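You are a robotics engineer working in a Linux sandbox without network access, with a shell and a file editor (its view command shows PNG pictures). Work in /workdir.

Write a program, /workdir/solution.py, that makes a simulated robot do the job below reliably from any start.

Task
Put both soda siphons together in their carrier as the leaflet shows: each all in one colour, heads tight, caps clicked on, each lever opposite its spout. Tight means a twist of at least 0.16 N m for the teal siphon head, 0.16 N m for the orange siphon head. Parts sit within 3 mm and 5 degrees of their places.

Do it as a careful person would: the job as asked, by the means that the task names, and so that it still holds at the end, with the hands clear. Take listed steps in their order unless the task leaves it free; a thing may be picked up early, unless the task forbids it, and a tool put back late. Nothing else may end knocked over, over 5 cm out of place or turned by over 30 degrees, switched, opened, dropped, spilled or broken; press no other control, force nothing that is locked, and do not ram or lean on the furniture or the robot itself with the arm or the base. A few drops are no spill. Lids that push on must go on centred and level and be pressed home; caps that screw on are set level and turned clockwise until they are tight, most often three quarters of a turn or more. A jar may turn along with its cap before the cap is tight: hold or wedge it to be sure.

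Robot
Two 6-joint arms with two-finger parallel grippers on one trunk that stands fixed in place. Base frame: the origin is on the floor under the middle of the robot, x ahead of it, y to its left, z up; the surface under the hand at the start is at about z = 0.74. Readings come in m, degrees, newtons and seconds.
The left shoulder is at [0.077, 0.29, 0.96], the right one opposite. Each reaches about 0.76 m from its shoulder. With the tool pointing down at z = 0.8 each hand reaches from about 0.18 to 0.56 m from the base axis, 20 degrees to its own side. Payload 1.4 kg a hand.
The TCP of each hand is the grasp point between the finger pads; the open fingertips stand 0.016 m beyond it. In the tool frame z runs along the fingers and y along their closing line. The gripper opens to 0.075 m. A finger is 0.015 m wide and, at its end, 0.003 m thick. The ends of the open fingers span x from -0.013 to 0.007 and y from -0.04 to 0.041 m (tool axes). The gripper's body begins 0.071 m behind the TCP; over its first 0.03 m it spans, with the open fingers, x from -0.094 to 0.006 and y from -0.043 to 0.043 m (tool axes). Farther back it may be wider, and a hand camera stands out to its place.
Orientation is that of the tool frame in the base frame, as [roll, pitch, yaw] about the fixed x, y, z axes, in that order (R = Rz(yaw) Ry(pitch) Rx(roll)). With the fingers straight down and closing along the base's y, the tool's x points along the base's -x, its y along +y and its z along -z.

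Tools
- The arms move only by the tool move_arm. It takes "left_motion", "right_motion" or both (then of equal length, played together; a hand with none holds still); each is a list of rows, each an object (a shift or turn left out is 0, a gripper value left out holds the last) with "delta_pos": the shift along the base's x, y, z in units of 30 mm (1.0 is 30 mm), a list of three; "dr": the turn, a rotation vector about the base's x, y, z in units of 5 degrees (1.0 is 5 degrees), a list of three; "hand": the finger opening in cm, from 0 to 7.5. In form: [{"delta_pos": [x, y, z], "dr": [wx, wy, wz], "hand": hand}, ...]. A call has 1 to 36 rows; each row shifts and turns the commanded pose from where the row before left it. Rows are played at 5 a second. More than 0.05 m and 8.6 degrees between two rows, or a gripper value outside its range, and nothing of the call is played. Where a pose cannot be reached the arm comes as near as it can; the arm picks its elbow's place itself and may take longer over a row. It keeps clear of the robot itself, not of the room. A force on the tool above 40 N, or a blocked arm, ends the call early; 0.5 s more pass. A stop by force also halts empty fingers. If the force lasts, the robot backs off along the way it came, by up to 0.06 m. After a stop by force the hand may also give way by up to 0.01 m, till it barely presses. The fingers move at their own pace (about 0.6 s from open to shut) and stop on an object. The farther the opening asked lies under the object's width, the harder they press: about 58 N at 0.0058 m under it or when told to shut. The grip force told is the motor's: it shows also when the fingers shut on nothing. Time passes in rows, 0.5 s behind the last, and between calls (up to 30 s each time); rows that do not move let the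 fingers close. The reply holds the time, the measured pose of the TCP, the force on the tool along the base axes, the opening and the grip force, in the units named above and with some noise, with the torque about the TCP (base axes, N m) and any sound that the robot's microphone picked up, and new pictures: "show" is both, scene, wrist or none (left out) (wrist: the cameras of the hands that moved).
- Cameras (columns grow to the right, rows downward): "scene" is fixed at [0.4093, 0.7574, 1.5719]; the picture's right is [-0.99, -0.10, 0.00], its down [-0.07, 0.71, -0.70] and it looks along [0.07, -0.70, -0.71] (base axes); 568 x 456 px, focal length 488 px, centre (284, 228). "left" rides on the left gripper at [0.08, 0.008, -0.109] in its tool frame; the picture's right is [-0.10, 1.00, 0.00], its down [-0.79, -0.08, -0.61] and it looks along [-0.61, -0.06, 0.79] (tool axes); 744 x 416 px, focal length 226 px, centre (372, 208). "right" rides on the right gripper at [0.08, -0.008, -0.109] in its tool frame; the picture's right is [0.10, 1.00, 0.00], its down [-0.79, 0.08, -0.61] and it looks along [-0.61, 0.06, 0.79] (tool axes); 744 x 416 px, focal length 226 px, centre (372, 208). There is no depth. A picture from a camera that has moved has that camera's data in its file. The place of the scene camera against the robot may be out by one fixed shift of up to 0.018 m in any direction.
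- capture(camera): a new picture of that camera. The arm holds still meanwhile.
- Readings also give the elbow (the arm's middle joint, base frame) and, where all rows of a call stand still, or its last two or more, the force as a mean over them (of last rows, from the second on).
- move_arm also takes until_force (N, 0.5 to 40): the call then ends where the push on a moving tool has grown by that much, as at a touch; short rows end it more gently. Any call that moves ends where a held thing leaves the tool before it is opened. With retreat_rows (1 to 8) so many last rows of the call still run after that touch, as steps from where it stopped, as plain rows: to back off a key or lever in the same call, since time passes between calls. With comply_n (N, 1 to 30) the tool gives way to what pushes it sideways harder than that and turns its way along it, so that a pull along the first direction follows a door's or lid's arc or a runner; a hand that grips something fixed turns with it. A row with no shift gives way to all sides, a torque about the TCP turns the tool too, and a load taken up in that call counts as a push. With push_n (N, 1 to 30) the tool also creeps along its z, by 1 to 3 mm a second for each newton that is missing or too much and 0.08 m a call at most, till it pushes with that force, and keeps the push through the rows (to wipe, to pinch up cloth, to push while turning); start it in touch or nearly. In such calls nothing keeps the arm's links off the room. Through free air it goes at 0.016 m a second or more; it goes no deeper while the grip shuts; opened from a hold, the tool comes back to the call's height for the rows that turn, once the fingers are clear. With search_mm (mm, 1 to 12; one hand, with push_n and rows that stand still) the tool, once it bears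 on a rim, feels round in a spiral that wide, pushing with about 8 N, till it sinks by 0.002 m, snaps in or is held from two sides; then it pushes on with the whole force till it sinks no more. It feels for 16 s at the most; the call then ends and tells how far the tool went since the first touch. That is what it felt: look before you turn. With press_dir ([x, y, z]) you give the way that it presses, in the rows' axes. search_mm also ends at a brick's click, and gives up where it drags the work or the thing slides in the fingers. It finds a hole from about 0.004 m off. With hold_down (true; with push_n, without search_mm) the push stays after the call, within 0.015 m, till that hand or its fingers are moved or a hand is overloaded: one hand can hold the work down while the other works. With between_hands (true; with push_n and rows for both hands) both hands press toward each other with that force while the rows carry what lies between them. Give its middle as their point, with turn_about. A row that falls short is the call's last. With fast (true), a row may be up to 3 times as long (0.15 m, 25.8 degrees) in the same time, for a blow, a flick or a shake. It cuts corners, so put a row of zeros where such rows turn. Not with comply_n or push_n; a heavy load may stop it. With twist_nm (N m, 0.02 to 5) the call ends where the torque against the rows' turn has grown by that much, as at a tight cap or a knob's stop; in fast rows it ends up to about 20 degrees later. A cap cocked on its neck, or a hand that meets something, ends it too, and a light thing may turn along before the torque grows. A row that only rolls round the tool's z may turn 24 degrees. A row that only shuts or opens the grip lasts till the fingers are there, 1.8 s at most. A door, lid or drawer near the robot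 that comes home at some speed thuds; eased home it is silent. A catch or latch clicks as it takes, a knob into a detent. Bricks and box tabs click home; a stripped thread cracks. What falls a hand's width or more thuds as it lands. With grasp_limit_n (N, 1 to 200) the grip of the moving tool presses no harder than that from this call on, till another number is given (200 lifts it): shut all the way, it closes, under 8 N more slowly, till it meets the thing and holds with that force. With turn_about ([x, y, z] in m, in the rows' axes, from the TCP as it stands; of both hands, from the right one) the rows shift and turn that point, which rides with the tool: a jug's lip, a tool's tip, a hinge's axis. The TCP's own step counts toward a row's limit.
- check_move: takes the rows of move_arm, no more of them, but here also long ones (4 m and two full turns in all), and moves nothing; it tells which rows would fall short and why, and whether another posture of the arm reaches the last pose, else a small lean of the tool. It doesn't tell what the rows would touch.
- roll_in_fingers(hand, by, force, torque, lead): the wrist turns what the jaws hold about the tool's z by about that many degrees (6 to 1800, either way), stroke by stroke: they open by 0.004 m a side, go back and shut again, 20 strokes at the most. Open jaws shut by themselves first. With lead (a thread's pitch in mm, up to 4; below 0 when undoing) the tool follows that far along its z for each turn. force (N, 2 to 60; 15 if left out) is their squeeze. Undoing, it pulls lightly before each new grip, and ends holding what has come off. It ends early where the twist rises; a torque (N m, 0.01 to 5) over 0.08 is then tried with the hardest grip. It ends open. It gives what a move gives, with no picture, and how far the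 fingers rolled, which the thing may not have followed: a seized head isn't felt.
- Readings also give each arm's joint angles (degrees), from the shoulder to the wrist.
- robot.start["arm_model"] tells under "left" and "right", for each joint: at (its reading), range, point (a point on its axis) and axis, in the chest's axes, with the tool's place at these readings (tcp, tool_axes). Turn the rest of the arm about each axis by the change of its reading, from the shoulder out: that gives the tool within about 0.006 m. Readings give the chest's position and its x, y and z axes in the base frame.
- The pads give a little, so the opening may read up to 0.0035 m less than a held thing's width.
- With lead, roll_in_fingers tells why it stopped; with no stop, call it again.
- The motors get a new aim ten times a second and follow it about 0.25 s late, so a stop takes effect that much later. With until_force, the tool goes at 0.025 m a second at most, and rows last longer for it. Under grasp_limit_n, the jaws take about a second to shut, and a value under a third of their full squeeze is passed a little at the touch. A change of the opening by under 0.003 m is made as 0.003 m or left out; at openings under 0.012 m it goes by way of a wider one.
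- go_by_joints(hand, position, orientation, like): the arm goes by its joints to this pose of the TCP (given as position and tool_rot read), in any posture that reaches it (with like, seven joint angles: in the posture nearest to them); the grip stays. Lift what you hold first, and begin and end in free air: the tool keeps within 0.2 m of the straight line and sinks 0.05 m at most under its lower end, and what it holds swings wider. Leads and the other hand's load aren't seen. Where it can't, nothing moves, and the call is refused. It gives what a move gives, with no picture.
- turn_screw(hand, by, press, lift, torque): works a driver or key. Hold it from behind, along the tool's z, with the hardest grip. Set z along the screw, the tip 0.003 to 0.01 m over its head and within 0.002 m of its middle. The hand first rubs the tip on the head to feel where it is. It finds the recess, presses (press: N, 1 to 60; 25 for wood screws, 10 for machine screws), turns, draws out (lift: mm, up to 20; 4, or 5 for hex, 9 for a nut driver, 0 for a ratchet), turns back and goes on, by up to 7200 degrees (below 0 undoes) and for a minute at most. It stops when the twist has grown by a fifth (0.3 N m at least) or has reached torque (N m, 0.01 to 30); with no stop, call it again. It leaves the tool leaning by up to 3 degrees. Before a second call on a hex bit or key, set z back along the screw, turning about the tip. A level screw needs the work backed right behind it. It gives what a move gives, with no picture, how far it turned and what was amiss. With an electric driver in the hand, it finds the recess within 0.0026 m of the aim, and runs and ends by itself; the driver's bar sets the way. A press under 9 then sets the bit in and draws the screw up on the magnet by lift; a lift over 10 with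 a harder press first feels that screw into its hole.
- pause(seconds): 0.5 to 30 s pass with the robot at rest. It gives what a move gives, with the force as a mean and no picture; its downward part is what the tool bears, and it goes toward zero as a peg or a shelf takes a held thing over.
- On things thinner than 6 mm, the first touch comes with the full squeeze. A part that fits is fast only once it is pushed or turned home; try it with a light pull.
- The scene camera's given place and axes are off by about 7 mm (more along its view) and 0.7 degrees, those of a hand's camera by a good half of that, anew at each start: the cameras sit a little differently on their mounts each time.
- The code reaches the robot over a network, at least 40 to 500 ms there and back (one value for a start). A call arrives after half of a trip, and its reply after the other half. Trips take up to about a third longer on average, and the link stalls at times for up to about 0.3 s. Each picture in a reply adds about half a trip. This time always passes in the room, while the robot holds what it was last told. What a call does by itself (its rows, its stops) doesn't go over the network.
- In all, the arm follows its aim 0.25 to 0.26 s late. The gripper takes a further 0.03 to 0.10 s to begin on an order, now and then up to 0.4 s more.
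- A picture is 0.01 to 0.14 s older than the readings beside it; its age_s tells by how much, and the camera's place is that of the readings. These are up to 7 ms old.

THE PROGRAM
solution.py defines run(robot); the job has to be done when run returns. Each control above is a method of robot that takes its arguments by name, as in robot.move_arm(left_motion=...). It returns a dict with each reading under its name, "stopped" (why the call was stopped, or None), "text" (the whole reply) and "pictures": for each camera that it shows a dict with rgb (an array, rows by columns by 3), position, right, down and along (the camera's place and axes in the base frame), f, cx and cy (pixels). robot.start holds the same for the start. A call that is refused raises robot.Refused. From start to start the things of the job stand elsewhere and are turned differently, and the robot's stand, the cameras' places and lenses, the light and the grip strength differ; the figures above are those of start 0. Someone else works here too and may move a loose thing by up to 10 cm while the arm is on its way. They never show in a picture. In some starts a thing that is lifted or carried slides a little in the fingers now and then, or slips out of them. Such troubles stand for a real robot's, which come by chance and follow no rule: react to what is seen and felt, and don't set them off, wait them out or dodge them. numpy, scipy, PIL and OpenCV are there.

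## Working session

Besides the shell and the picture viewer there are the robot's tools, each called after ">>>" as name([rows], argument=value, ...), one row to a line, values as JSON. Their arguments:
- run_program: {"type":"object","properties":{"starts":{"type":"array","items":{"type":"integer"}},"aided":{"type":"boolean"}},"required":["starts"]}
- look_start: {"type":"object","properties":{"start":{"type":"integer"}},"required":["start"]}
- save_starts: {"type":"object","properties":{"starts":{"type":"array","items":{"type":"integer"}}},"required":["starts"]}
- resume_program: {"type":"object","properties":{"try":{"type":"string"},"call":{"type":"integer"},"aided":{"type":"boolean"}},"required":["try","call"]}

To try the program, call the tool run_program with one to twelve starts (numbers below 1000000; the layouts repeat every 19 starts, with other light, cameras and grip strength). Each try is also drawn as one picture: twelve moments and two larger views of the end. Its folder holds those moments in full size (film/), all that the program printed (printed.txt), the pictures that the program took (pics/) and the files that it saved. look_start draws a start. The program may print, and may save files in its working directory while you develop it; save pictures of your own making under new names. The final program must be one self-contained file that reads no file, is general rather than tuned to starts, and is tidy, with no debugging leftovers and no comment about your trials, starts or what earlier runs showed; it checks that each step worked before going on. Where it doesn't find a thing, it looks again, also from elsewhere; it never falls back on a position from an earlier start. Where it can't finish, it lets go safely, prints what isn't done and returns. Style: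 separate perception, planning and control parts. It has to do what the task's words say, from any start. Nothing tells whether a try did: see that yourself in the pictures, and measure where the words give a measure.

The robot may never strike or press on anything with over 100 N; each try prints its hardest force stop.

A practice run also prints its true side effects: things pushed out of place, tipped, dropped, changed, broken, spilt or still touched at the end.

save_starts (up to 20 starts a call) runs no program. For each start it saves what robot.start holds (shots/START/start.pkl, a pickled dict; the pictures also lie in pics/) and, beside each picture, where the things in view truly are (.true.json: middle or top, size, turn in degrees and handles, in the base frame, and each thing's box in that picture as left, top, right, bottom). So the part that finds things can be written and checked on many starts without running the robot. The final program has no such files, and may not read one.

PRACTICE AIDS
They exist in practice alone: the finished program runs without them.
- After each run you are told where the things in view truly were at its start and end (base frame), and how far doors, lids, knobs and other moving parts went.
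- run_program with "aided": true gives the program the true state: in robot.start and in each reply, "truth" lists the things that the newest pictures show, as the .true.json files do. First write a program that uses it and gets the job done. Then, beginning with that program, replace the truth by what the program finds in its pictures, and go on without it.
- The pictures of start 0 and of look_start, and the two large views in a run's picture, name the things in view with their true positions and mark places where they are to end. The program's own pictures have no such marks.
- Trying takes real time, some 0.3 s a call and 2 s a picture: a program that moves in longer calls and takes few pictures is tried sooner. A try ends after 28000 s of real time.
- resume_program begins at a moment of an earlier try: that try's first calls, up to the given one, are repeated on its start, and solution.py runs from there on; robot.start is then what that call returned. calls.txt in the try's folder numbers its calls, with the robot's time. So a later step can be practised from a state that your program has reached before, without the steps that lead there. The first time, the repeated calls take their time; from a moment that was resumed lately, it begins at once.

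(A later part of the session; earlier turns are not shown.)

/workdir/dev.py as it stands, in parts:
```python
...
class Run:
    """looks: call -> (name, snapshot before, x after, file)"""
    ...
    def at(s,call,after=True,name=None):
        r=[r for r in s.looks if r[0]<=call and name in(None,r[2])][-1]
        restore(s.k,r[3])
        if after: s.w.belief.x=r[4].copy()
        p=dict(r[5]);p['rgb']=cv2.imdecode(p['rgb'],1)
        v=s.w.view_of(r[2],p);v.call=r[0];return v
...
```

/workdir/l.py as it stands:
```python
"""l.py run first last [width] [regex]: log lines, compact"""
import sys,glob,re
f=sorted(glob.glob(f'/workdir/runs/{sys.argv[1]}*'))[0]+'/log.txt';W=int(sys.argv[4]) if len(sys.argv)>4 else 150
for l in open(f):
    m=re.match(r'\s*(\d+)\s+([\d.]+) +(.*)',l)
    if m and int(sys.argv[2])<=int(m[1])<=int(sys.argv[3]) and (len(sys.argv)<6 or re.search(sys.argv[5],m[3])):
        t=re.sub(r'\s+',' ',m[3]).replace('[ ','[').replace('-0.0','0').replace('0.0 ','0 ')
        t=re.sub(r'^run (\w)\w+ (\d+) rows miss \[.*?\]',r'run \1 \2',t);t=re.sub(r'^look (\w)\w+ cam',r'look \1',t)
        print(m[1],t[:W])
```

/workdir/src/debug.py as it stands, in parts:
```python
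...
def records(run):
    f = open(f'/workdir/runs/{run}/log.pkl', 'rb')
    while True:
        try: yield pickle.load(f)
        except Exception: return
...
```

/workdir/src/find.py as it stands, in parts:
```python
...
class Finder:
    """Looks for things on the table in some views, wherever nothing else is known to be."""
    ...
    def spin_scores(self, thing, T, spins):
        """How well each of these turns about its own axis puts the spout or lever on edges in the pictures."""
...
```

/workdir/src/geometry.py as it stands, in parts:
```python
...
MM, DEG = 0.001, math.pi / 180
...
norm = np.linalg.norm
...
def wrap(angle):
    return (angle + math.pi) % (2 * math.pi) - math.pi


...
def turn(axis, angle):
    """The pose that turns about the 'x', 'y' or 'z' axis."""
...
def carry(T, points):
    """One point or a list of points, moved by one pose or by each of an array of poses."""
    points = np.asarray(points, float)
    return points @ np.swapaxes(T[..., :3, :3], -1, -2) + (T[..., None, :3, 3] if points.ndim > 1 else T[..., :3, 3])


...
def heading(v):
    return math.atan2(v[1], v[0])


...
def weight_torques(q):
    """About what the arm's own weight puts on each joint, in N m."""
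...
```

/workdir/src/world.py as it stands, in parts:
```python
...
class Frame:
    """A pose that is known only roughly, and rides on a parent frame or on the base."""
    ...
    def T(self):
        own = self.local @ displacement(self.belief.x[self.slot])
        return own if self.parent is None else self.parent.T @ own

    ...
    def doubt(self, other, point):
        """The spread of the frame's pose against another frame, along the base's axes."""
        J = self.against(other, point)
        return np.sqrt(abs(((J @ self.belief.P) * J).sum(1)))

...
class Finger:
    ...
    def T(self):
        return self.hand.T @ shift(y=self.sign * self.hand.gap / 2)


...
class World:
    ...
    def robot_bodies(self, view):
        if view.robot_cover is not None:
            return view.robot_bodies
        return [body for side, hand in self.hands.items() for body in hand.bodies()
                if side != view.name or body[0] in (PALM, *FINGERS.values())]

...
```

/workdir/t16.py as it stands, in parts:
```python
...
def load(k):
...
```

```bash
cd /workdir && python3 l.py 026_start20 565 670 190 | grep -v ' run ' | cut -c1-190; cat v.py
```

```text
565 STROKE 85 push 2 Mz 0.15 turned 1340 height 144.7 spin -134 [('bottle', 65.0, 0.752), ('head', -71.0, 0.897)]
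566 fingers (0.047,) 47.5
567 look l 0.4mm 0.09deg obottle:231/99^3.0 bstand:140/99 thead:509/99^1.4 ohead:296/99^6.6 MISSED:teal bottle
568 look s 1.3mm 0.04deg wcarrier:185/98^1.9 tbottle:47/99 obottle:39/99^1.1 thead:108/99^1.0 tcap:51/99 bpin:44/99 bpin:40/99
570 look l 1.3mm 0.13deg tbottle:92/87^1.1 obottle:232/99^1.1 bstand:93/99 thead:363/99^1.3 ohead:271/99^1.4
572 trim 2 calls [-0.2 -1.6 2.6 0 -0.3 -0.3] -> [0.6 0.1 -0.3 0.2 -0.2 0] True
573 fingers (0, 40) 33.5
575 STROKE 32 push 2 Mz 0.10 turned 1371 height 144.6 spin 179 [('bottle', 33.0, 0.752), ('head', -103.0, 0.897)]
576 look l 0.3mm 0.05deg obottle:227/99 bstand:136/99 thead:512/98^1.1 ohead:247/99
577 look s 0.4mm 0.01deg wcarrier:181/98 tbottle:69/99 obottle:45/98 thead:106/99 ohead:32/99 tcap:51/99 bpin:44/99 bpin:40/99
583 trim 6 calls [-1.2 -0.6 -0.3 0.1 -0.1 5.2] -> [-2.0 -0.6 -1.5 0.7 -1.7 0.7] False
584 look l 0.7mm 0.03deg obottle:234/97^1.6 bstand:129/99 thead:547/99 ohead:348/99^3.0 MISSED:teal bottle
585 look s 0.4mm 0.01deg wcarrier:186/98 tbottle:49/99 obottle:41/98 thead:108/98 ohead:32/96 tcap:51/99 bpin:44/99 bpin:40/99
591 trim 6 calls [-3.3 0 -1.1 0.8 -1.6 5.8] -> [-1.0 0.4 -1.3 0.2 -2.5 0.7] False
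592 look l 0.6mm 0.05deg tbottle:75/65^1.3 obottle:220/97^1.8 bstand:142/99 thead:551/99^1.3 ohead:338/99^1.5
593 look s 0.5mm 0.01deg wcarrier:183/98 tbottle:49/99 obottle:43/99 thead:108/99 ohead:35/97 tcap:51/99 bpin:44/99 bpin:40/99
598 trim 5 calls [-2.4 -0.2 -1.2 0.2 -2.5 1.5] -> [-1.4 0.4 -1.1 0.6 -1.9 0.7] True
599 fingers (0.047,) 47.5
600 look l 0.3mm 0.08deg tbottle:76/64 obottle:221/99^3.1 bstand:138/99 thead:559/99 ohead:265/99^3.0
601 look s 0.8mm 0.03deg wcarrier:193/98^1.1 tbottle:49/99 obottle:43/99 thead:101/98 ohead:28/99 tcap:51/99 bpin:44/99 bpin:40/99
601 RESPUN orange head 132
603 look l 1.0mm 0.18deg tbottle:212/97 obottle:229/98^1.3 thead:196/99 ohead:293/97^1.8
603 trim 0 calls [-0.8 1.1 0.5 0.1 -0.4 0.4] -> [-0.8 1.1 0.5 0.1 -0.4 0.4] True
604 fingers (0, 40) 33.5
606 STROKE 85 push 2 Mz 0.10 turned 1445 height 144.5 spin -141 [('bottle', -40.0, 0.752), ('head', -176.0, 0.897)]
607 fingers (0.047,) 46.5
608 look l 0.2mm 0.02deg obottle:213/99^2.3 bstand:136/99 thead:503/98^1.3 ohead:291/99^2.7
609 look s 0.8mm 0.03deg wcarrier:186/98 tbottle:53/99 obottle:70/87 thead:101/99 ohead:29/67 tcap:51/99 bpin:44/99 bpin:38/99
609 RESPUN orange head -126
611 look l 0.8mm 0.06deg tbottle:219/98 obottle:203/98 thead:196/99 ohead:285/98^1.1
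611 trim 0 calls [-1.2 1.5 0.4 0.1 -0.2 0.3] -> [-1.2 1.5 0.4 0.1 -0.2 0.3] True
612 fingers (0, 40) 33.0
614 STROKE 85 push 2 Mz 0.14 turned 1529 height 144.6 spin 9 [('bottle', -124.0, 0.752), ('head', 100.0, 0.897)]
615 fingers (0.047,) 47.0
616 look l 0.3mm 0.04deg obottle:212/99^2.2 bstand:135/99 thead:499/99^1.0 ohead:301/99^2.8
617 look s 0.1mm 0.00deg wcarrier:186/98 tbottle:64/99 obottle:51/88 thead:105/99 tcap:51/99 bpin:44/99 bpin:36/99
619 look l 1.0mm 0.15deg tbottle:202/98 obottle:245/97 thead:206/99 ohead:282/98^1.2
620 trim 1 calls [0.7 -0.6 1.4 -0.1 -0.4 0.4] -> [-1.0 0.7 -0.7 0.4 0.3 0.4] True
621 fingers (0, 40) 31.5
623 STROKE 85 push 2 Mz 0.10 turned 1612 height 144.7 spin -73 [('bottle', 153.0, 0.752), ('head', 17.0, 0.897)]
624 fingers (0.047,) 46.5
625 look l 0.4mm 0.08deg obottle:207/99^1.7 bstand:132/99 thead:498/99 ohead:308/99^2.0
626 look s 0.2mm 0.01deg wcarrier:186/99 tbottle:67/99 obottle:49/88 thead:103/98 ohead:27/98 tcap:51/99 bpin:44/99 bpin:36/99
628 look l 0.8mm 0.14deg tbottle:202/98 obottle:243/98 thead:198/98 ohead:292/98^2.7
628 trim 0 calls [0.1 0.2 0.8 0.2 -0.3 0.4] -> [0.1 0.2 0.8 0.2 -0.3 0.4] True
629 fingers (0, 40) 31.5
631 STROKE 85 push 2 Mz 0.13 turned 1696 height 144.8 spin -135 [('bottle', 66.0, 0.752), ('head', -71.0, 0.897)]
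632 fingers (0.047,) 47.5
633 look l 0.4mm 0.07deg obottle:228/98^1.1 bstand:140/99 thead:503/98^1.1 ohead:288/99^4.4 MISSED:teal bottle
634 look s 0.1mm 0.00deg wcarrier:186/99 tbottle:67/99 obottle:49/88 thead:106/98 ohead:26/98 tcap:51/99 bpin:44/99 bpin:38/99
634 RESPUN orange head -18
636 look l 1.0mm 0.12deg tbottle:95/88 obottle:260/99 bstand:172/99 thead:442/98^1.1 ohead:269/99^1.0
638 trim 2 calls [0.1 -2.2 8.1 -0.2 -1.1 -0.5] -> [0 -1.1 0.6 0.1 -0.1 0] True
639 fingers (0, 40) 31.5
641 STROKE 14 push 2 Mz 0.10 turned 1709 height 144.7 spin 180 [('bottle', 67.0, 0.752), ('head', -69.0, 0.897)]
642 look l 0.4mm 0.06deg tbottle:85/64^1.3 obottle:233/97^2.2 bstand:142/99 thead:504/98^1.3 ohead:239/99^2.9
643 look s 0.6mm 0.02deg wcarrier:186/98 tbottle:72/99^1.1 obottle:68/87 thead:107/99^1.1 ohead:38/97 tcap:51/99 bpin:44/99 bpin:34/99
649 trim 6 calls [2.8 -2.0 0.3 -0.2 -0.1 -5.5] -> [2.3 0.9 0.2 0.1 1.7 -0.5] False
650 look l 0.5mm 0.12deg obottle:218/97^1.2 bstand:130/99^1.2 thead:484/98 ohead:246/99^1.9
651 look s 0.1mm 0.00deg wcarrier:199/99 tbottle:67/99 obottle:39/98 thead:106/99 ohead:26/99 tcap:51/99 bpin:44/99 bpin:30/99
657 trim 6 calls [1.8 -0.7 0.1 0.2 1.7 -1.3] -> [1.7 1.2 -0.2 0.3 1.8 -0.8] False
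658 look l 0.4mm 0.06deg obottle:233/96^2.1 bstand:124/99 thead:501/98^1.1 ohead:251/99^3.4
659 look s 0.4mm 0.01deg wcarrier:199/98 tbottle:69/99 obottle:37/99 thead:106/99 ohead:28/99 tcap:51/99 bpin:44/99 bpin:30/99
665 trim 6 calls [2.6 -1.0 0.2 0.4 1.8 -3.8] -> [2.3 1.1 0.1 0.8 2.3 -0.6] False
666 fingers (0.047,) 47.5
667 look l 0.9mm 0.09deg obottle:252/99^4.2 bstand:106/99^1.3 thead:442/98 ohead:279/99^5.0
668 look s 1.0mm 0.03deg wcarrier:190/99^1.1 tbottle:49/99 obottle:35/99 thead:108/99 tcap:51/99 bpin:44/99 bpin:30/99
669 STEP fit brass pin
669 take brass pin left lean 45 at [0.51 0.24 0.74] q [-6. 32. 127. -23. -6. -6.]
"""v.py run scale cols call[b] ...   whole pictures;  v.py run z:thing[:i]:radius_mm[:dz] cols call..  zoom"""
exec(open('/workdir/dev.py').read())
r=Run(sys.argv[1]);ims=[]
for c in sys.argv[4:]:
    v=r.at(int(c.rstrip('bn')),'b' not in c);m='n' not in c
    if sys.argv[2][0]=='z':
        _,name,i,rad,dz,size=(sys.argv[2].split(':')+['0','400'][len(sys.argv[2].split(':'))-4:])
        t=r.thing(name.replace('_',' '),int(i));ims.append(zoom(r.w,v,carry(t.T,t.shape.middle*[0,0,1]+[0,0,float(dz)*MM]),float(rad)*MM,int(size),f'{v.call} {v.name}',m))
    else: ims.append(show(r.w,v,float(sys.argv[2]),None,f'{v.call} {v.name}',m))
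grid(ims,int(sys.argv[3]))
```

```bash
cd /workdir && python3 v.py 026_start20 z:orange_head:0:70:0:380 4 567 568 576 577 600 601 667 668 
```

```text
(no output)
```

View /workdir/v/a.png

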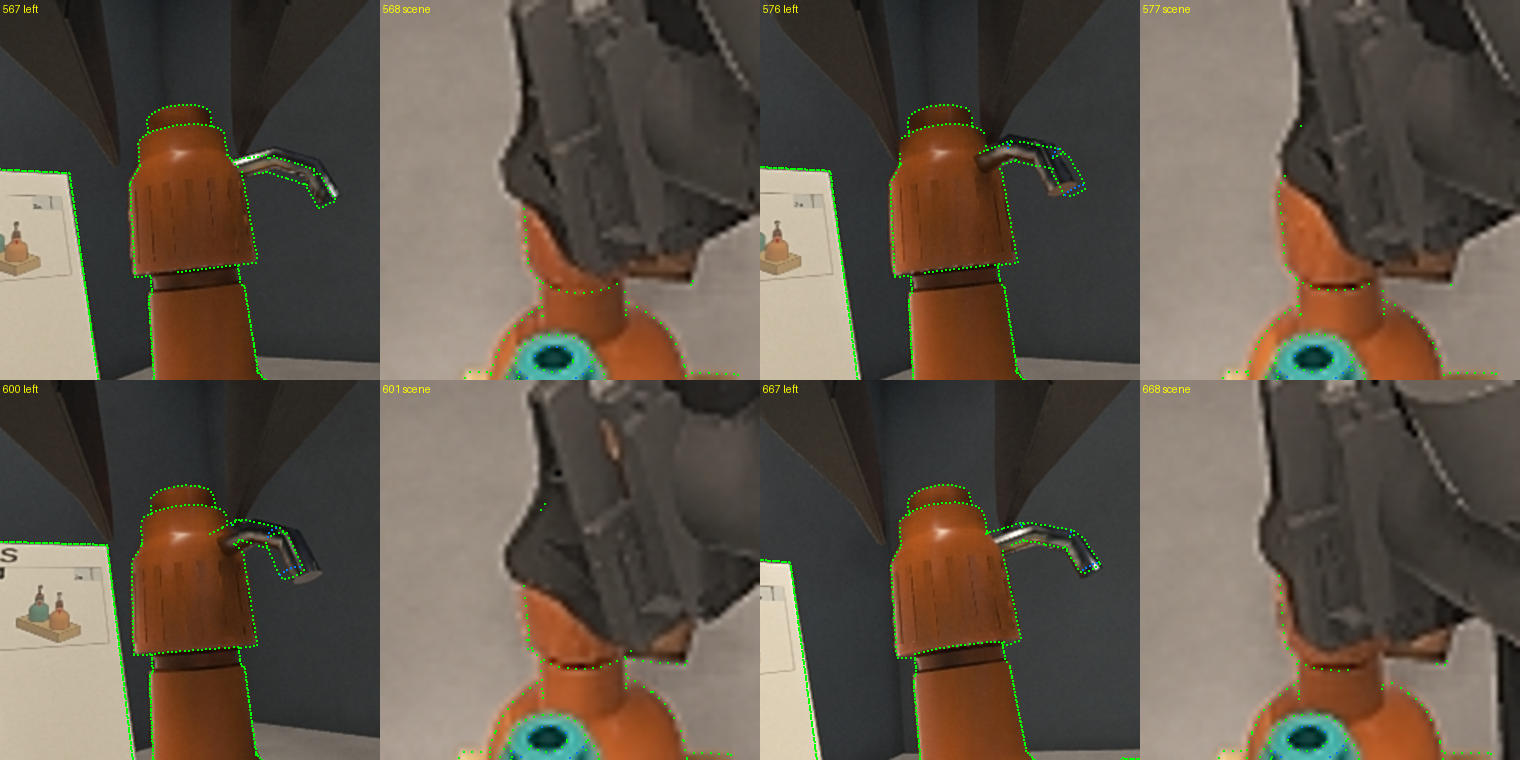

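```bash
cd /workdir && cat > t21.py <<'EOF'
exec(open('/workdir/dev.py').read())
r=Run(sys.argv[1]);a,b=int(sys.argv[2]),int(sys.argv[3])
for lk in r.looks:
    if a<=lk[0]<=b:
        v=r.at(lk[0]);tr=r.calls[lk[0]][4].get('truth') or []
        s=f'{lk[0]} {v.name:5s}'
        for t in r.w.heads+r.w.caps:
            y=[x['yaw'] for x in tr if x['name'].startswith(t.colour) and x['name'].endswith(t.kind)]
            e=heading(t.T[:2,0])/DEG+90
            s+=f' | {t.colour[0]}{t.kind} '+(f'{y[0]:5.0f} err {wrap((e-y[0])*DEG)/DEG:5.1f}' if y else ' '*15)+f' sd {t.doubt(r.w.carrier,t.T[:3,3])[5]/DEG:.1f}'
        print(s)
EOF
python3 t21.py 026_start20 667 821 | awk 'NR%2==1' | cut -c1-170
```

```text
667 left  | thead   -95 err   2.2 sd 0.1 | ohead   -80 err  -8.9 sd 2.7 | tcap  -131 err  -0.8 sd 1.5 | ocap                 sd 1.5
671 left  | thead   -95 err   3.1 sd 0.1 | ohead   -80 err  -9.0 sd 0.8 | tcap  -131 err  -0.8 sd 0.2 | ocap                 sd 0.2
683 left  | thead   -95 err   3.1 sd 0.1 | ohead   -80 err  -8.9 sd 0.8 | tcap  -131 err  -0.7 sd 0.1 | ocap                 sd 0.1
687 scene | thead   -95 err   2.8 sd 0.1 | ohead   -80 err  -7.3 sd 0.3 | tcap  -131 err  -0.7 sd 0.2 | ocap   161 err  -0.3 sd 0.2
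689 right | thead   -95 err   2.7 sd 0.1 | ohead   -80 err  -7.0 sd 0.2 | tcap  -131 err  -0.7 sd 0.1 | ocap   161 err  -0.3 sd 0.1
692 left  | thead   -95 err   2.5 sd 0.2 | ohead   -80 err  -7.1 sd 0.2 | tcap  -131 err  -0.7 sd 1.5 | ocap   161 err  -0.3 sd 1.5
696 right | thead   -95 err   2.6 sd 0.1 | ohead   -80 err  -7.0 sd 0.2 | tcap  -131 err  -0.7 sd 0.2 | ocap   161 err  -0.3 sd 0.2
703 right | thead   -95 err   2.5 sd 0.1 | ohead   -80 err  -6.9 sd 0.1 | tcap  -131 err  -0.7 sd 0.1 | ocap   161 err  -0.3 sd 0.1
708 right | thead   -95 err   2.5 sd 0.1 | ohead   -80 err  -6.9 sd 0.1 | tcap  -131 err  -0.7 sd 0.1 | ocap   161 err  -0.3 sd 0.1
713 left  | thead   -95 err   2.5 sd 0.1 | ohead   -80 err  -6.9 sd 0.1 | tcap  -131 err  -0.7 sd 0.1 | ocap   161 err  -0.3 sd 0.1
717 left  | thead   -95 err   2.5 sd 0.1 | ohead   -80 err  -6.9 sd 0.1 | tcap  -131 err  -0.7 sd 0.1 | ocap   161 err  -0.3 sd 0.1
727 left  | thead   -95 err   2.4 sd 0.1 | ohead   -80 err  -7.0 sd 0.1 | tcap  -131 err  -0.7 sd 0.1 | ocap   161 err  -0.3 sd 0.1
732 left  | thead   -95 err   2.6 sd 0.1 | ohead   -80 err  -6.8 sd 0.1 | tcap  -131 err  -0.7 sd 0.2 | ocap   161 err  -0.3 sd 0.2
739 left  | thead   -95 err   2.6 sd 0.1 | ohead   -80 err  -6.8 sd 0.1 | tcap  -131 err  -0.7 sd 0.2 | ocap   161 err  -0.3 sd 0.2
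746 left  | thead   -95 err   2.6 sd 0.1 | ohead   -80 err  -6.8 sd 0.1 | tcap  -131 err  -0.7 sd 0.1 | ocap   161 err  -0.3 sd 0.1
749 left  | thead   -95 err   2.6 sd 0.1 | ohead   -80 err  -6.7 sd 0.1 | tcap  -131 err  -0.7 sd 0.1 | ocap   161 err  -0.3 sd 0.1
753 right | thead   -95 err   2.6 sd 0.1 | ohead   -80 err  -6.7 sd 0.1 | tcap  -131 err  -0.7 sd 0.1 | ocap   161 err  -0.3 sd 0.1
757 left  | thead   -95 err   2.5 sd 0.1 | ohead   -80 err  -6.8 sd 0.1 | tcap  -131 err   0.2 sd 0.4 | ocap   161 err  -0.3 sd 0.1
764 left  | thead   -95 err   2.4 sd 0.1 | ohead   -80 err  -6.8 sd 0.1 | tcap   -93 err  -0.2 sd 1.6 | ocap   161 err  -0.3 sd 1.5
767 scene | thead   -95 err   2.4 sd 0.1 | ohead   -80 err  -6.8 sd 0.1 | tcap   -93 err   0.0 sd 0.7 | ocap   161 err  -0.3 sd 0.1
775 scene | thead   -95 err   2.4 sd 0.1 | ohead   -80 err  -6.8 sd 0.1 | tcap   -92 err  -0.1 sd 0.6 | ocap   161 err  -0.3 sd 0.1
785 left  | thead   -95 err   2.4 sd 0.1 | ohead   -80 err  -6.8 sd 0.1 | tcap   -92 err  -0.0 sd 2.0 | ocap   161 err  -0.3 sd 0.1
789 left  | thead   -95 err   2.4 sd 0.1 | ohead   -80 err  -6.8 sd 0.1 | tcap   -92 err   0.0 sd 0.4 | ocap   161 err   0.3 sd 1.5
796 left  | thead   -95 err   2.4 sd 0.1 | ohead   -80 err  -6.8 sd 0.1 | tcap   -92 err   0.0 sd 0.4 | ocap   161 err  -0.2 sd 4.0
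800 left  | thead   -95 err   2.2 sd 0.1 | ohead   -80 err  -7.1 sd 0.1 | tcap   -92 err   0.3 sd 0.3 | ocap   -87 err  -1.5 sd 2.7
806 left  | thead   -95 err   2.3 sd 0.1 | ohead   -80 err  -7.0 sd 0.1 | tcap   -92 err  -0.3 sd 0.4 | ocap   -85 err  -1.8 sd 1.1
817 left  | thead   -95 err   2.4 sd 0.1 | ohead   -80 err  -7.0 sd 0.1 | tcap   -92 err  -1.0 sd 0.3 | ocap   -85 err  -1.6 sd 0.9
821 scene | thead   -95 err   2.4 sd 0.1 | ohead   -80 err  -7.0 sd 0.1 | tcap   -92 err  -0.9 sd 0.3 | ocap   -85 err  -0.6 sd 0.6
```

```bash
cd /workdir && python3 v.py 026_start20 z:orange_head:0:65:0:300 5 687 689 696 713 717 727 739 753 767 789 && cp v/a.png v/b.png && cat > t22.py <<'EOF'
exec(open('/workdir/dev.py').read())
r=Run(sys.argv[1]);a,b=int(sys.argv[2]),int(sys.argv[3])
sp=np.arange(-20,20.1,1)
for lk in r.looks:
    if a<=lk[0]<=b:
        v=r.at(lk[0]);tr=r.calls[lk[0]][4].get('truth') or [];r.w.views=[];r.w.spare_frames=r.w.spare_frames or [Frame(r.w.belief)]
        v.robot_bodies=r.w.robot_bodies(v);v.T=v.camera.T
        s=f'{lk[0]} {v.name:5s}'
        for t in r.w.heads:
            y=[x['yaw'] for x in tr if x['name'].startswith(t.colour) and x['name'].endswith(t.kind)]
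            if not y: s+=' |'+' '*45;continue
            T=t.T@turn('z',(y[0]-90)*DEG-heading(t.T[:2,0]))
            sc=Finder(r.w,[v]).spin_scores(t,T,sp*DEG)
            d=v.T[:3,3]-carry(T,(0.035,0,0.03));dl=T[:3,:3].T@d
            s+=f' | best {sp[sc.argmax()]:4.0f} sc {sc.max():5.1f} d {norm(d):.2f} el {math.degrees(math.asin(d[2]/norm(d))):4.0f} az {heading(dl)/DEG:5.0f}'
        print(s)
EOF
python3 t22.py 026_start20 667 821
```

```text
Traceback (most recent call last):
  File "/workdir/v.py", line 8, in <module>
    t=r.thing(name.replace('_',' '),int(i));ims.append(zoom(r.w,v,carry(t.T,t.shape.middle*[0,0,1]+[0,0,float(dz)*MM]),float(rad)*MM,int(size),f'{v.call} {v.name}',m))
                                                       ~~~~^^^^^^^^^^^^^^^^^^^^^^^^^^^^^^^^^^^^^^^^^^^^^^^^^^^^^^^^^^^^^^^^^^^^^^^^^^^^^^^^^^^^^^^^^^^^^^^^^^^^^^^^^^^
  File "<string>", line 53, in zoom
  File "<string>", line 50, in show
  File "<string>", line 11, in draw
ValueError: Coordinate 'right' is less than 'left'
python3.13: can't open file '/workdir/t22.py': [Errno 2] No such file or directory
```

View /workdir/v/b.png

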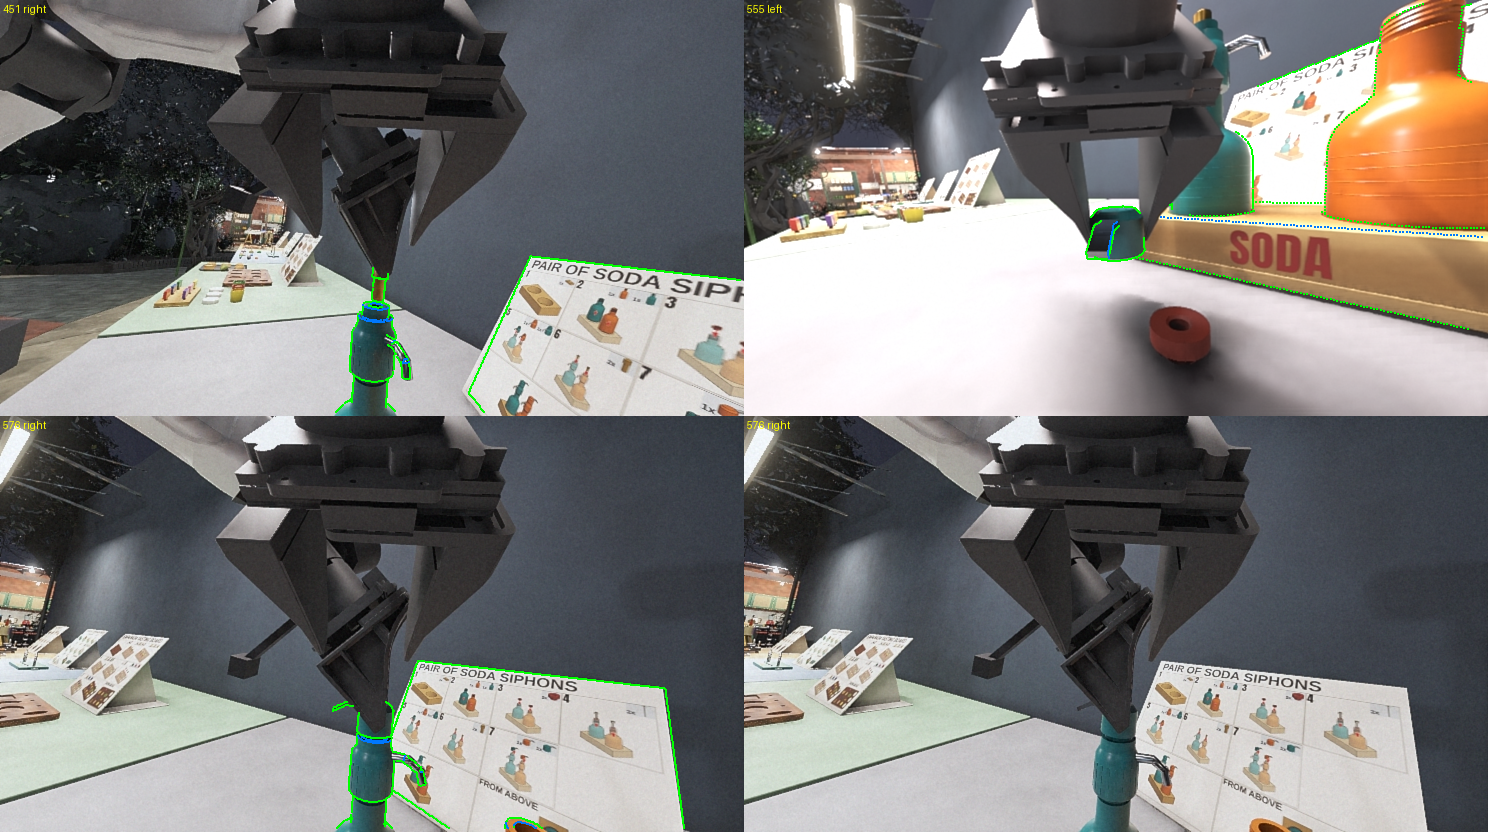

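```bash
cd /workdir && cat > t22.py <<'EOF'
exec(open('/workdir/dev.py').read())
r=Run(sys.argv[1]);a,b=int(sys.argv[2]),int(sys.argv[3])
sp=np.arange(-20,20.1,1);ims=[]
for lk in r.looks:
    if a<=lk[0]<=b:
        v=r.at(lk[0]);tr=r.calls[lk[0]][4].get('truth') or []
        v.robot_bodies=r.w.robot_bodies(v);v.T=v.camera.T
        s=f'{lk[0]} {v.name:5s}';show_=False
        for t in r.w.heads:
            y=[x['yaw'] for x in tr if x['name'].startswith(t.colour) and x['name'].endswith(t.kind)]
            if not y: s+=' |'+' '*45;continue
            T=t.T@turn('z',(y[0]-90)*DEG-heading(t.T[:2,0]))
            sc=Finder(r.w,[v]).spin_scores(t,T,sp*DEG)
            d=v.T[:3,3]-carry(T,(0.035,0,0.03));dl=T[:3,:3].T@d
            s+=f' | best {sp[sc.argmax()]:4.0f} sc {sc.max():5.1f} d {norm(d):.2f} el {math.degrees(math.asin(d[2]/norm(d))):4.0f} az {heading(dl)/DEG:5.0f}'
            show_|=sc.max()>1
        if show_: print(s)
EOF
python3 t22.py 026_start20 667 821
```

```text
667 left  | best  -20 sc   0.0 d 0.05 el  -48 az    33 | best   -5 sc  46.1 d 0.13 el  -16 az   -88
668 scene | best    0 sc  19.9 d 1.21 el   42 az   -82 | best  -20 sc   0.0 d 1.31 el   38 az   -97
685 left  | best    1 sc  38.8 d 0.15 el   45 az     0 | best    1 sc 101.1 d 0.20 el   31 az   -64
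687 scene | best    1 sc  19.8 d 1.20 el   42 az   -82 | best  -14 sc   1.2 d 1.31 el   38 az   -98
688 left  | best    1 sc  38.6 d 0.15 el   45 az     1 | best    1 sc 105.6 d 0.20 el   31 az   -64
689 right | best  -20 sc   0.0 d 0.70 el   15 az    63 | best   -2 sc  32.2 d 0.59 el   18 az    40
690 scene | best    1 sc  19.7 d 1.21 el   42 az   -82 | best  -14 sc   1.1 d 1.31 el   38 az   -98
692 left  | best    1 sc  39.6 d 0.14 el   43 az     1 | best    1 sc 108.9 d 0.20 el   29 az   -64
695 left  | best    1 sc  67.0 d 0.13 el   38 az     1 | best    1 sc 101.8 d 0.19 el   25 az   -64
696 right | best   -9 sc  29.1 d 0.40 el   20 az    70 | best   -6 sc  42.0 d 0.29 el   28 az    43
702 left  | best    0 sc  64.7 d 0.13 el   35 az     1 | best    1 sc 105.1 d 0.19 el   23 az   -64
703 right | best  -11 sc  29.3 d 0.40 el   20 az    70 | best   -1 sc  39.8 d 0.29 el   28 az    43
707 left  | best    1 sc  65.5 d 0.13 el   34 az     1 | best   -1 sc 104.7 d 0.19 el   22 az   -64
708 right | best  -11 sc  29.5 d 0.40 el   20 az    70 | best   -1 sc  40.2 d 0.29 el   28 az    43
710 left  | best    0 sc  57.6 d 0.12 el   26 az     1 | best    0 sc  89.0 d 0.18 el   16 az   -64
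713 left  | best    1 sc  36.7 d 0.14 el   42 az     1 | best    1 sc 109.0 d 0.20 el   28 az   -64
714 right | best   -9 sc  29.3 d 0.40 el   20 az    70 | best   -1 sc  40.1 d 0.29 el   28 az    43
717 left  | best  -20 sc   0.0 d 0.33 el  -17 az    34 | best    1 sc  29.9 d 0.29 el  -19 az    -6
719 left  | best  -20 sc   0.0 d 0.34 el  -23 az    34 | best    0 sc   1.5 d 0.30 el  -26 az    -6
727 left  | best  -20 sc   0.0 d 0.33 el  -16 az    35 | best    1 sc  30.7 d 0.29 el  -19 az    -6
729 left  | best  -20 sc   0.0 d 0.15 el   43 az    38 | best    1 sc  68.1 d 0.15 el   41 az   -51
732 left  | best  -20 sc   0.0 d 0.13 el   37 az    38 | best    0 sc  75.6 d 0.14 el   35 az   -51
733 right | best  -15 sc  24.8 d 0.35 el   15 az    81 | best    1 sc  45.3 d 0.23 el   24 az    58
739 left  | best  -20 sc   0.0 d 0.13 el   35 az    38 | best   -1 sc  69.6 d 0.14 el   33 az   -52
740 right | best  -13 sc  29.0 d 0.35 el   15 az    81 | best   -3 sc  45.6 d 0.23 el   24 az    58
746 left  | best  -20 sc   0.0 d 0.12 el   33 az    38 | best    1 sc  70.6 d 0.13 el   31 az   -52
747 right | best  -14 sc  31.1 d 0.35 el   15 az    81 | best    1 sc  47.1 d 0.23 el   24 az    58
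749 left  | best  -20 sc   0.0 d 0.12 el   26 az    38 | best    4 sc  72.7 d 0.13 el   24 az   -52
752 left  | best  -20 sc   0.0 d 0.14 el   40 az    38 | best    0 sc  75.5 d 0.15 el   37 az   -52
753 right | best  -13 sc  32.1 d 0.35 el   15 az    81 | best   -1 sc  45.3 d 0.23 el   24 az    58
764 left  | best    1 sc  55.3 d 0.15 el   50 az    -0 | best    2 sc  89.7 d 0.21 el   34 az   -66
766 left  | best    1 sc  59.1 d 0.13 el   42 az    -0 | best    2 sc  90.1 d 0.19 el   27 az   -66
767 scene | best    1 sc  19.7 d 1.20 el   42 az   -82 | best  -20 sc   0.0 d 1.31 el   38 az   -98
774 left  | best    0 sc  62.1 d 0.13 el   41 az     0 | best    2 sc  98.6 d 0.19 el   26 az   -66
775 scene | best    1 sc  19.8 d 1.20 el   42 az   -82 | best  -20 sc   0.0 d 1.31 el   38 az   -98
782 left  | best    1 sc  51.7 d 0.12 el   38 az     0 | best    3 sc  89.7 d 0.19 el   24 az   -67
785 left  | best    0 sc  56.5 d 0.15 el   51 az     0 | best    2 sc  90.6 d 0.21 el   34 az   -67
786 scene | best    1 sc  20.2 d 1.20 el   42 az   -82 | best   -3 sc   4.3 d 1.31 el   38 az   -98
798 left  | best    1 sc  48.6 d 0.19 el   30 az    56 | best    0 sc  44.0 d 0.14 el   43 az   -11
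800 left  | best    1 sc  93.7 d 0.18 el   22 az    56 | best    0 sc  54.2 d 0.13 el   34 az   -12
801 scene | best    1 sc  19.5 d 1.20 el   42 az   -82 | best    1 sc  20.9 d 1.31 el   38 az   -98
806 left  | best    1 sc  92.2 d 0.18 el   21 az    56 | best    1 sc  54.3 d 0.12 el   32 az   -11
807 scene | best    3 sc  19.6 d 1.20 el   42 az   -82 | best    1 sc  21.2 d 1.31 el   38 az   -98
817 left  | best    1 sc  93.1 d 0.18 el   17 az    57 | best    0 sc  49.2 d 0.12 el   27 az   -11
820 left  | best    1 sc  71.6 d 0.19 el   29 az    57 | best    0 sc  56.3 d 0.14 el   42 az   -10
821 scene | best    1 sc  19.8 d 1.20 el   42 az   -82 | best    1 sc  21.4 d 1.31 el   38 az   -98
```

```bash
cd /workdir && cat > t23.py <<'EOF'
exec(open('/workdir/dev.py').read())
import collections
rows=[];runs=[]
for d in sorted(glob.glob('/workdir/runs/026*')):
    n=d.split('/')[-1]
    for r in records(n):
        if r[1]=='pulse':
            _,_,side,q0,turns,q1,kicks,leads,burden=r
            rows.append((n,side,q0,turns,q1,kicks,leads,burden,r[0]))
        if r[1]=='run': runs.append((n,)+r[2:]+(r[0],))
pickle.dump((rows,runs),open('pulses.pkl','wb'))
print(len(rows),len(runs))
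EOF
python3 t23.py; cat > t24.py <<'EOF'
exec(open('/workdir/dev.py').read())
rows,runs=pickle.load(open('pulses.pkl','rb'))
for j in range(6):
  for s in (1,-1):
    D=[]
    for n,side,q0,turns,q1,kicks,leads,burden,c in rows:
        if s*turns[j]>0.02*DEG:
            kick=kicks[0 if s>0 else 1,j]+2.2*turns[j]+leads.mean(0)[j]
            D.append((s*turns[j]/DEG,s*(q1-q0)[j]/DEG,s*kick/DEG,abs(weight_torques(q0)[j])))
    D=np.array(D);m=D[:,1]>0.06
    A=np.column_stack([np.ones(m.sum()),D[m,2],D[m,3]]);co=np.linalg.lstsq(A,D[m,1],rcond=None)[0]
    e=D[:,1]-D[:,0]
    print(j,s,len(D),'moved %.2f'%m.mean(),'err sd %.2f'%e.std(),'p1,p50,p99',np.percentile(e,[1,50,99]),'fit',co,'res %.2f'%(A@co-D[m,1]).std(),'torque range',np.percentile(D[:,3],[5,95]))
EOF
python3 t24.py; python3 l.py 026_start23 140 149 170
```

```text
1561 1143
0 1 64 moved 0.88 err sd 0.09 p1,p50,p99 [-0.2  -0.02  0.19] fit [-0.03  0.17  0.  ] res 0.10 torque range [0. 0.]
0 -1 50 moved 0.88 err sd 0.11 p1,p50,p99 [-0.2   0.01  0.36] fit [-0.1   0.26  0.  ] res 0.12 torque range [0. 0.]
1 1 801 moved 0.75 err sd 0.31 p1,p50,p99 [-0.36 -0.05  1.1 ] fit [ 0.16  0.45 -0.09] res 0.29 torque range [ 6.5  12.12]
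1 -1 398 moved 0.56 err sd 0.39 p1,p50,p99 [-0.43 -0.09  1.29] fit [-0.35  0.68 -0.13] res 0.34 torque range [ 5.52 12.12]
2 1 221 moved 0.66 err sd 0.38 p1,p50,p99 [-0.48 -0.04  1.39] fit [-0.06  0.28  0.02] res 0.39 torque range [3.68 5.92]
2 -1 221 moved 0.62 err sd 0.35 p1,p50,p99 [-0.46 -0.08  1.09] fit [ 0.78  0.13 -0.11] res 0.35 torque range [3.75 5.85]
3 1 281 moved 0.72 err sd 0.28 p1,p50,p99 [-0.4  -0.04  0.89] fit [-0.15  0.37 -0.06] res 0.31 torque range [0.55 1.31]
3 -1 428 moved 0.78 err sd 0.30 p1,p50,p99 [-0.64 -0.04  0.96] fit [-0.21  0.4  -0.2 ] res 0.29 torque range [0.63 1.28]
4 1 235 moved 0.80 err sd 0.28 p1,p50,p99 [-0.55 -0.    1.02] fit [-0.53  0.62 -0.92] res 0.25 torque range [0.  0.3]
4 -1 210 moved 0.82 err sd 0.23 p1,p50,p99 [-0.35 -0.02  0.92] fit [-0.63  0.67 -0.58] res 0.19 torque range [0.   0.28]
5 1 387 moved 0.82 err sd 0.14 p1,p50,p99 [-0.37 -0.02  0.5 ] fit [-0.37  0.46 19.46] res 0.15 torque range [0. 0.]
5 -1 454 moved 0.81 err sd 0.22 p1,p50,p99 [-0.86 -0.03  0.48] fit [-0.31  0.38 25.01] res 0.20 torque range [0. 0.]
140 fingers (0.039900000000000005,) 39.8
141 run l 5 [0.8 0 -1.4 0 0 0.0]
141 confirm 
142 look l 0.6mm 0.06deg wcarrier:246/98 tbottle:248/99 obottle:205/99 bstand:451/98 wtube:108/99 wtube:211/98 ohead:99/87 ocap:78/99 rseal:88/99^1.1
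143 look r 0.2mm 0.05deg tbottle:182/98 obottle:147/99 rseal:82/99
143 confirmed [0 -0.5 -0.2 0.1 0.2 0] [([0.549, 0.031, 0.908], 0, -92.0, 0.9)]
143 STEP fit red seal
143 take red seal right lean 30 at [0.4 -0.14 0.74] q [28. 29. 127. -6. -1. 2.]
144 run r 10 [0.4 -0.4 -0.7 -0.1 0.1 0.1]
145 look r 0.9mm 0.07deg wcarrier:293/98 bstand:609/96 wtube:357/99 wtube:416/99 tcap:135/99 rseal:158/99 bpin:233/85
145 trim 0 calls [-0.6 -0.9 -0.7 0 0.1 -0.2] -> [-0.6 -0.9 -0.7 0 0.1 -0.2] True
146 run r 5 [-1.4 -0.3 -0.7 0 -0.1 0.3]
147 look r 0.5mm 0.05deg wcarrier:219/97 bstand:486/95 wtube:182/99 wtube:319/99 thead:202/98 tcap:90/99 rseal:176/99 bpin:270/99
148 TEXT ['stopped in row 2 (right hand): the force on the tool passed its limit at 40 N (the readings are from after the stop); the commanded pose is now the measured one']
```

```bash
cd /workdir && cat > t25.py <<'EOF'
exec(open('/workdir/dev.py').read())
rows,runs=pickle.load(open('pulses.pkl','rb'))
import collections
class A_: pass
out=collections.defaultdict(list)
for n,side,q0,path,q1,leads,burden,c in runs:
    if burden: continue
    moving=np.ptp(np.vstack([q0,path]),axis=0)>0.3*DEG
    way,turned_at=np.zeros(6),q0
    for k,q in enumerate(path):
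        ahead=path[min(k+2,len(path)-1)]-(path[k-1] if k else q0)
        new=np.where(moving&(abs(ahead)>0.1*DEG),np.sign(ahead),way);turned_at=np.where(new!=way,q,turned_at);way=new
    st=abs(path[-1]-turned_at);tq=weight_torques(q1)
    for j in range(6):
        if st[j]>1.5*DEG and way[j]:
            need=leads[0 if way[j]>0 else 1,j]+(path[-1]-q1)[j]
            out[j].append((n+side,way[j],need/DEG,tq[j],st[j]/DEG,(path[-1]-q1)[j]/DEG))
for j in range(6):
    D=out[j];arms=sorted({d[0] for d in D});way,need,tq,st,miss=(np.array([d[i] for d in D]) for i in (1,2,3,4,5))
    ai=np.array([arms.index(d[0]) for d in D]);I=np.eye(len(arms))[ai]
    ok=abs(miss)<2.5
    def fit(*cols):
        A=np.column_stack(cols)[ok];co=np.linalg.lstsq(A,need[ok],rcond=None)[0];return co,(A@co-need[ok]).std()
    c0,r0=fit(I*way[:,None],I)
    c1,r1=fit(way*abs(tq),tq,I*way[:,None],I)
    c2,r2=fit(way*abs(tq),tq,way*np.minimum(st,10)/10,I*way[:,None],I)
    n=len(arms)
    print(j,len(D),'miss sd %.2f'%miss[ok].std(),'const res %.2f'%r0,'load res %.2f'%r1,'b',c1[:2],'a mean %.2f sd %.2f'%(np.median(c1[2:2+n]),c1[2:2+n].std()),'centre %.2f sd %.2f'%(np.median(c1[2+n:]),c1[2+n:].std()),'stretch',c2[2].round(2),'%.2f'%r2, 'tq',np.percentile(tq,[5,50,95]))
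EOF
python3 t25.py
```

```text
0 469 miss sd 0.14 const res 0.14 load res 0.14 b [ 0. -0.] a mean 0.45 sd 0.05 centre -0.01 sd 0.07 stretch -0.02 0.14 tq [0. 0. 0.]
1 726 miss sd 0.36 const res 0.35 load res 0.23 b [ 0.11 -0.01] a mean 0.47 sd 0.07 centre -0.06 sd 0.10 stretch -0.05 0.23 tq [ 2.5   8.56 11.95]
2 819 miss sd 0.41 const res 0.40 load res 0.39 b [0.14 0.03] a mean 0.20 sd 0.10 centre -0.23 sd 0.17 stretch 0.06 0.39 tq [4.41 5.31 5.9 ]
3 826 miss sd 0.39 const res 0.37 load res 0.35 b [ 0.41 -0.05] a mean 0.58 sd 0.11 centre -0.03 sd 0.13 stretch 0.09 0.35 tq [0.14 0.84 1.25]
4 423 miss sd 0.20 const res 0.19 load res 0.16 b [ 0.65 -0.74] a mean 0.64 sd 0.07 centre -0.00 sd 0.10 stretch 0.05 0.16 tq [-0.29 -0.    0.16]
5 460 miss sd 0.20 const res 0.18 load res 0.18 b [ 6.5  -1.03] a mean 0.68 sd 0.08 centre -0.00 sd 0.08 stretch 0.18 0.18 tq [-0.  0.  0.]
```

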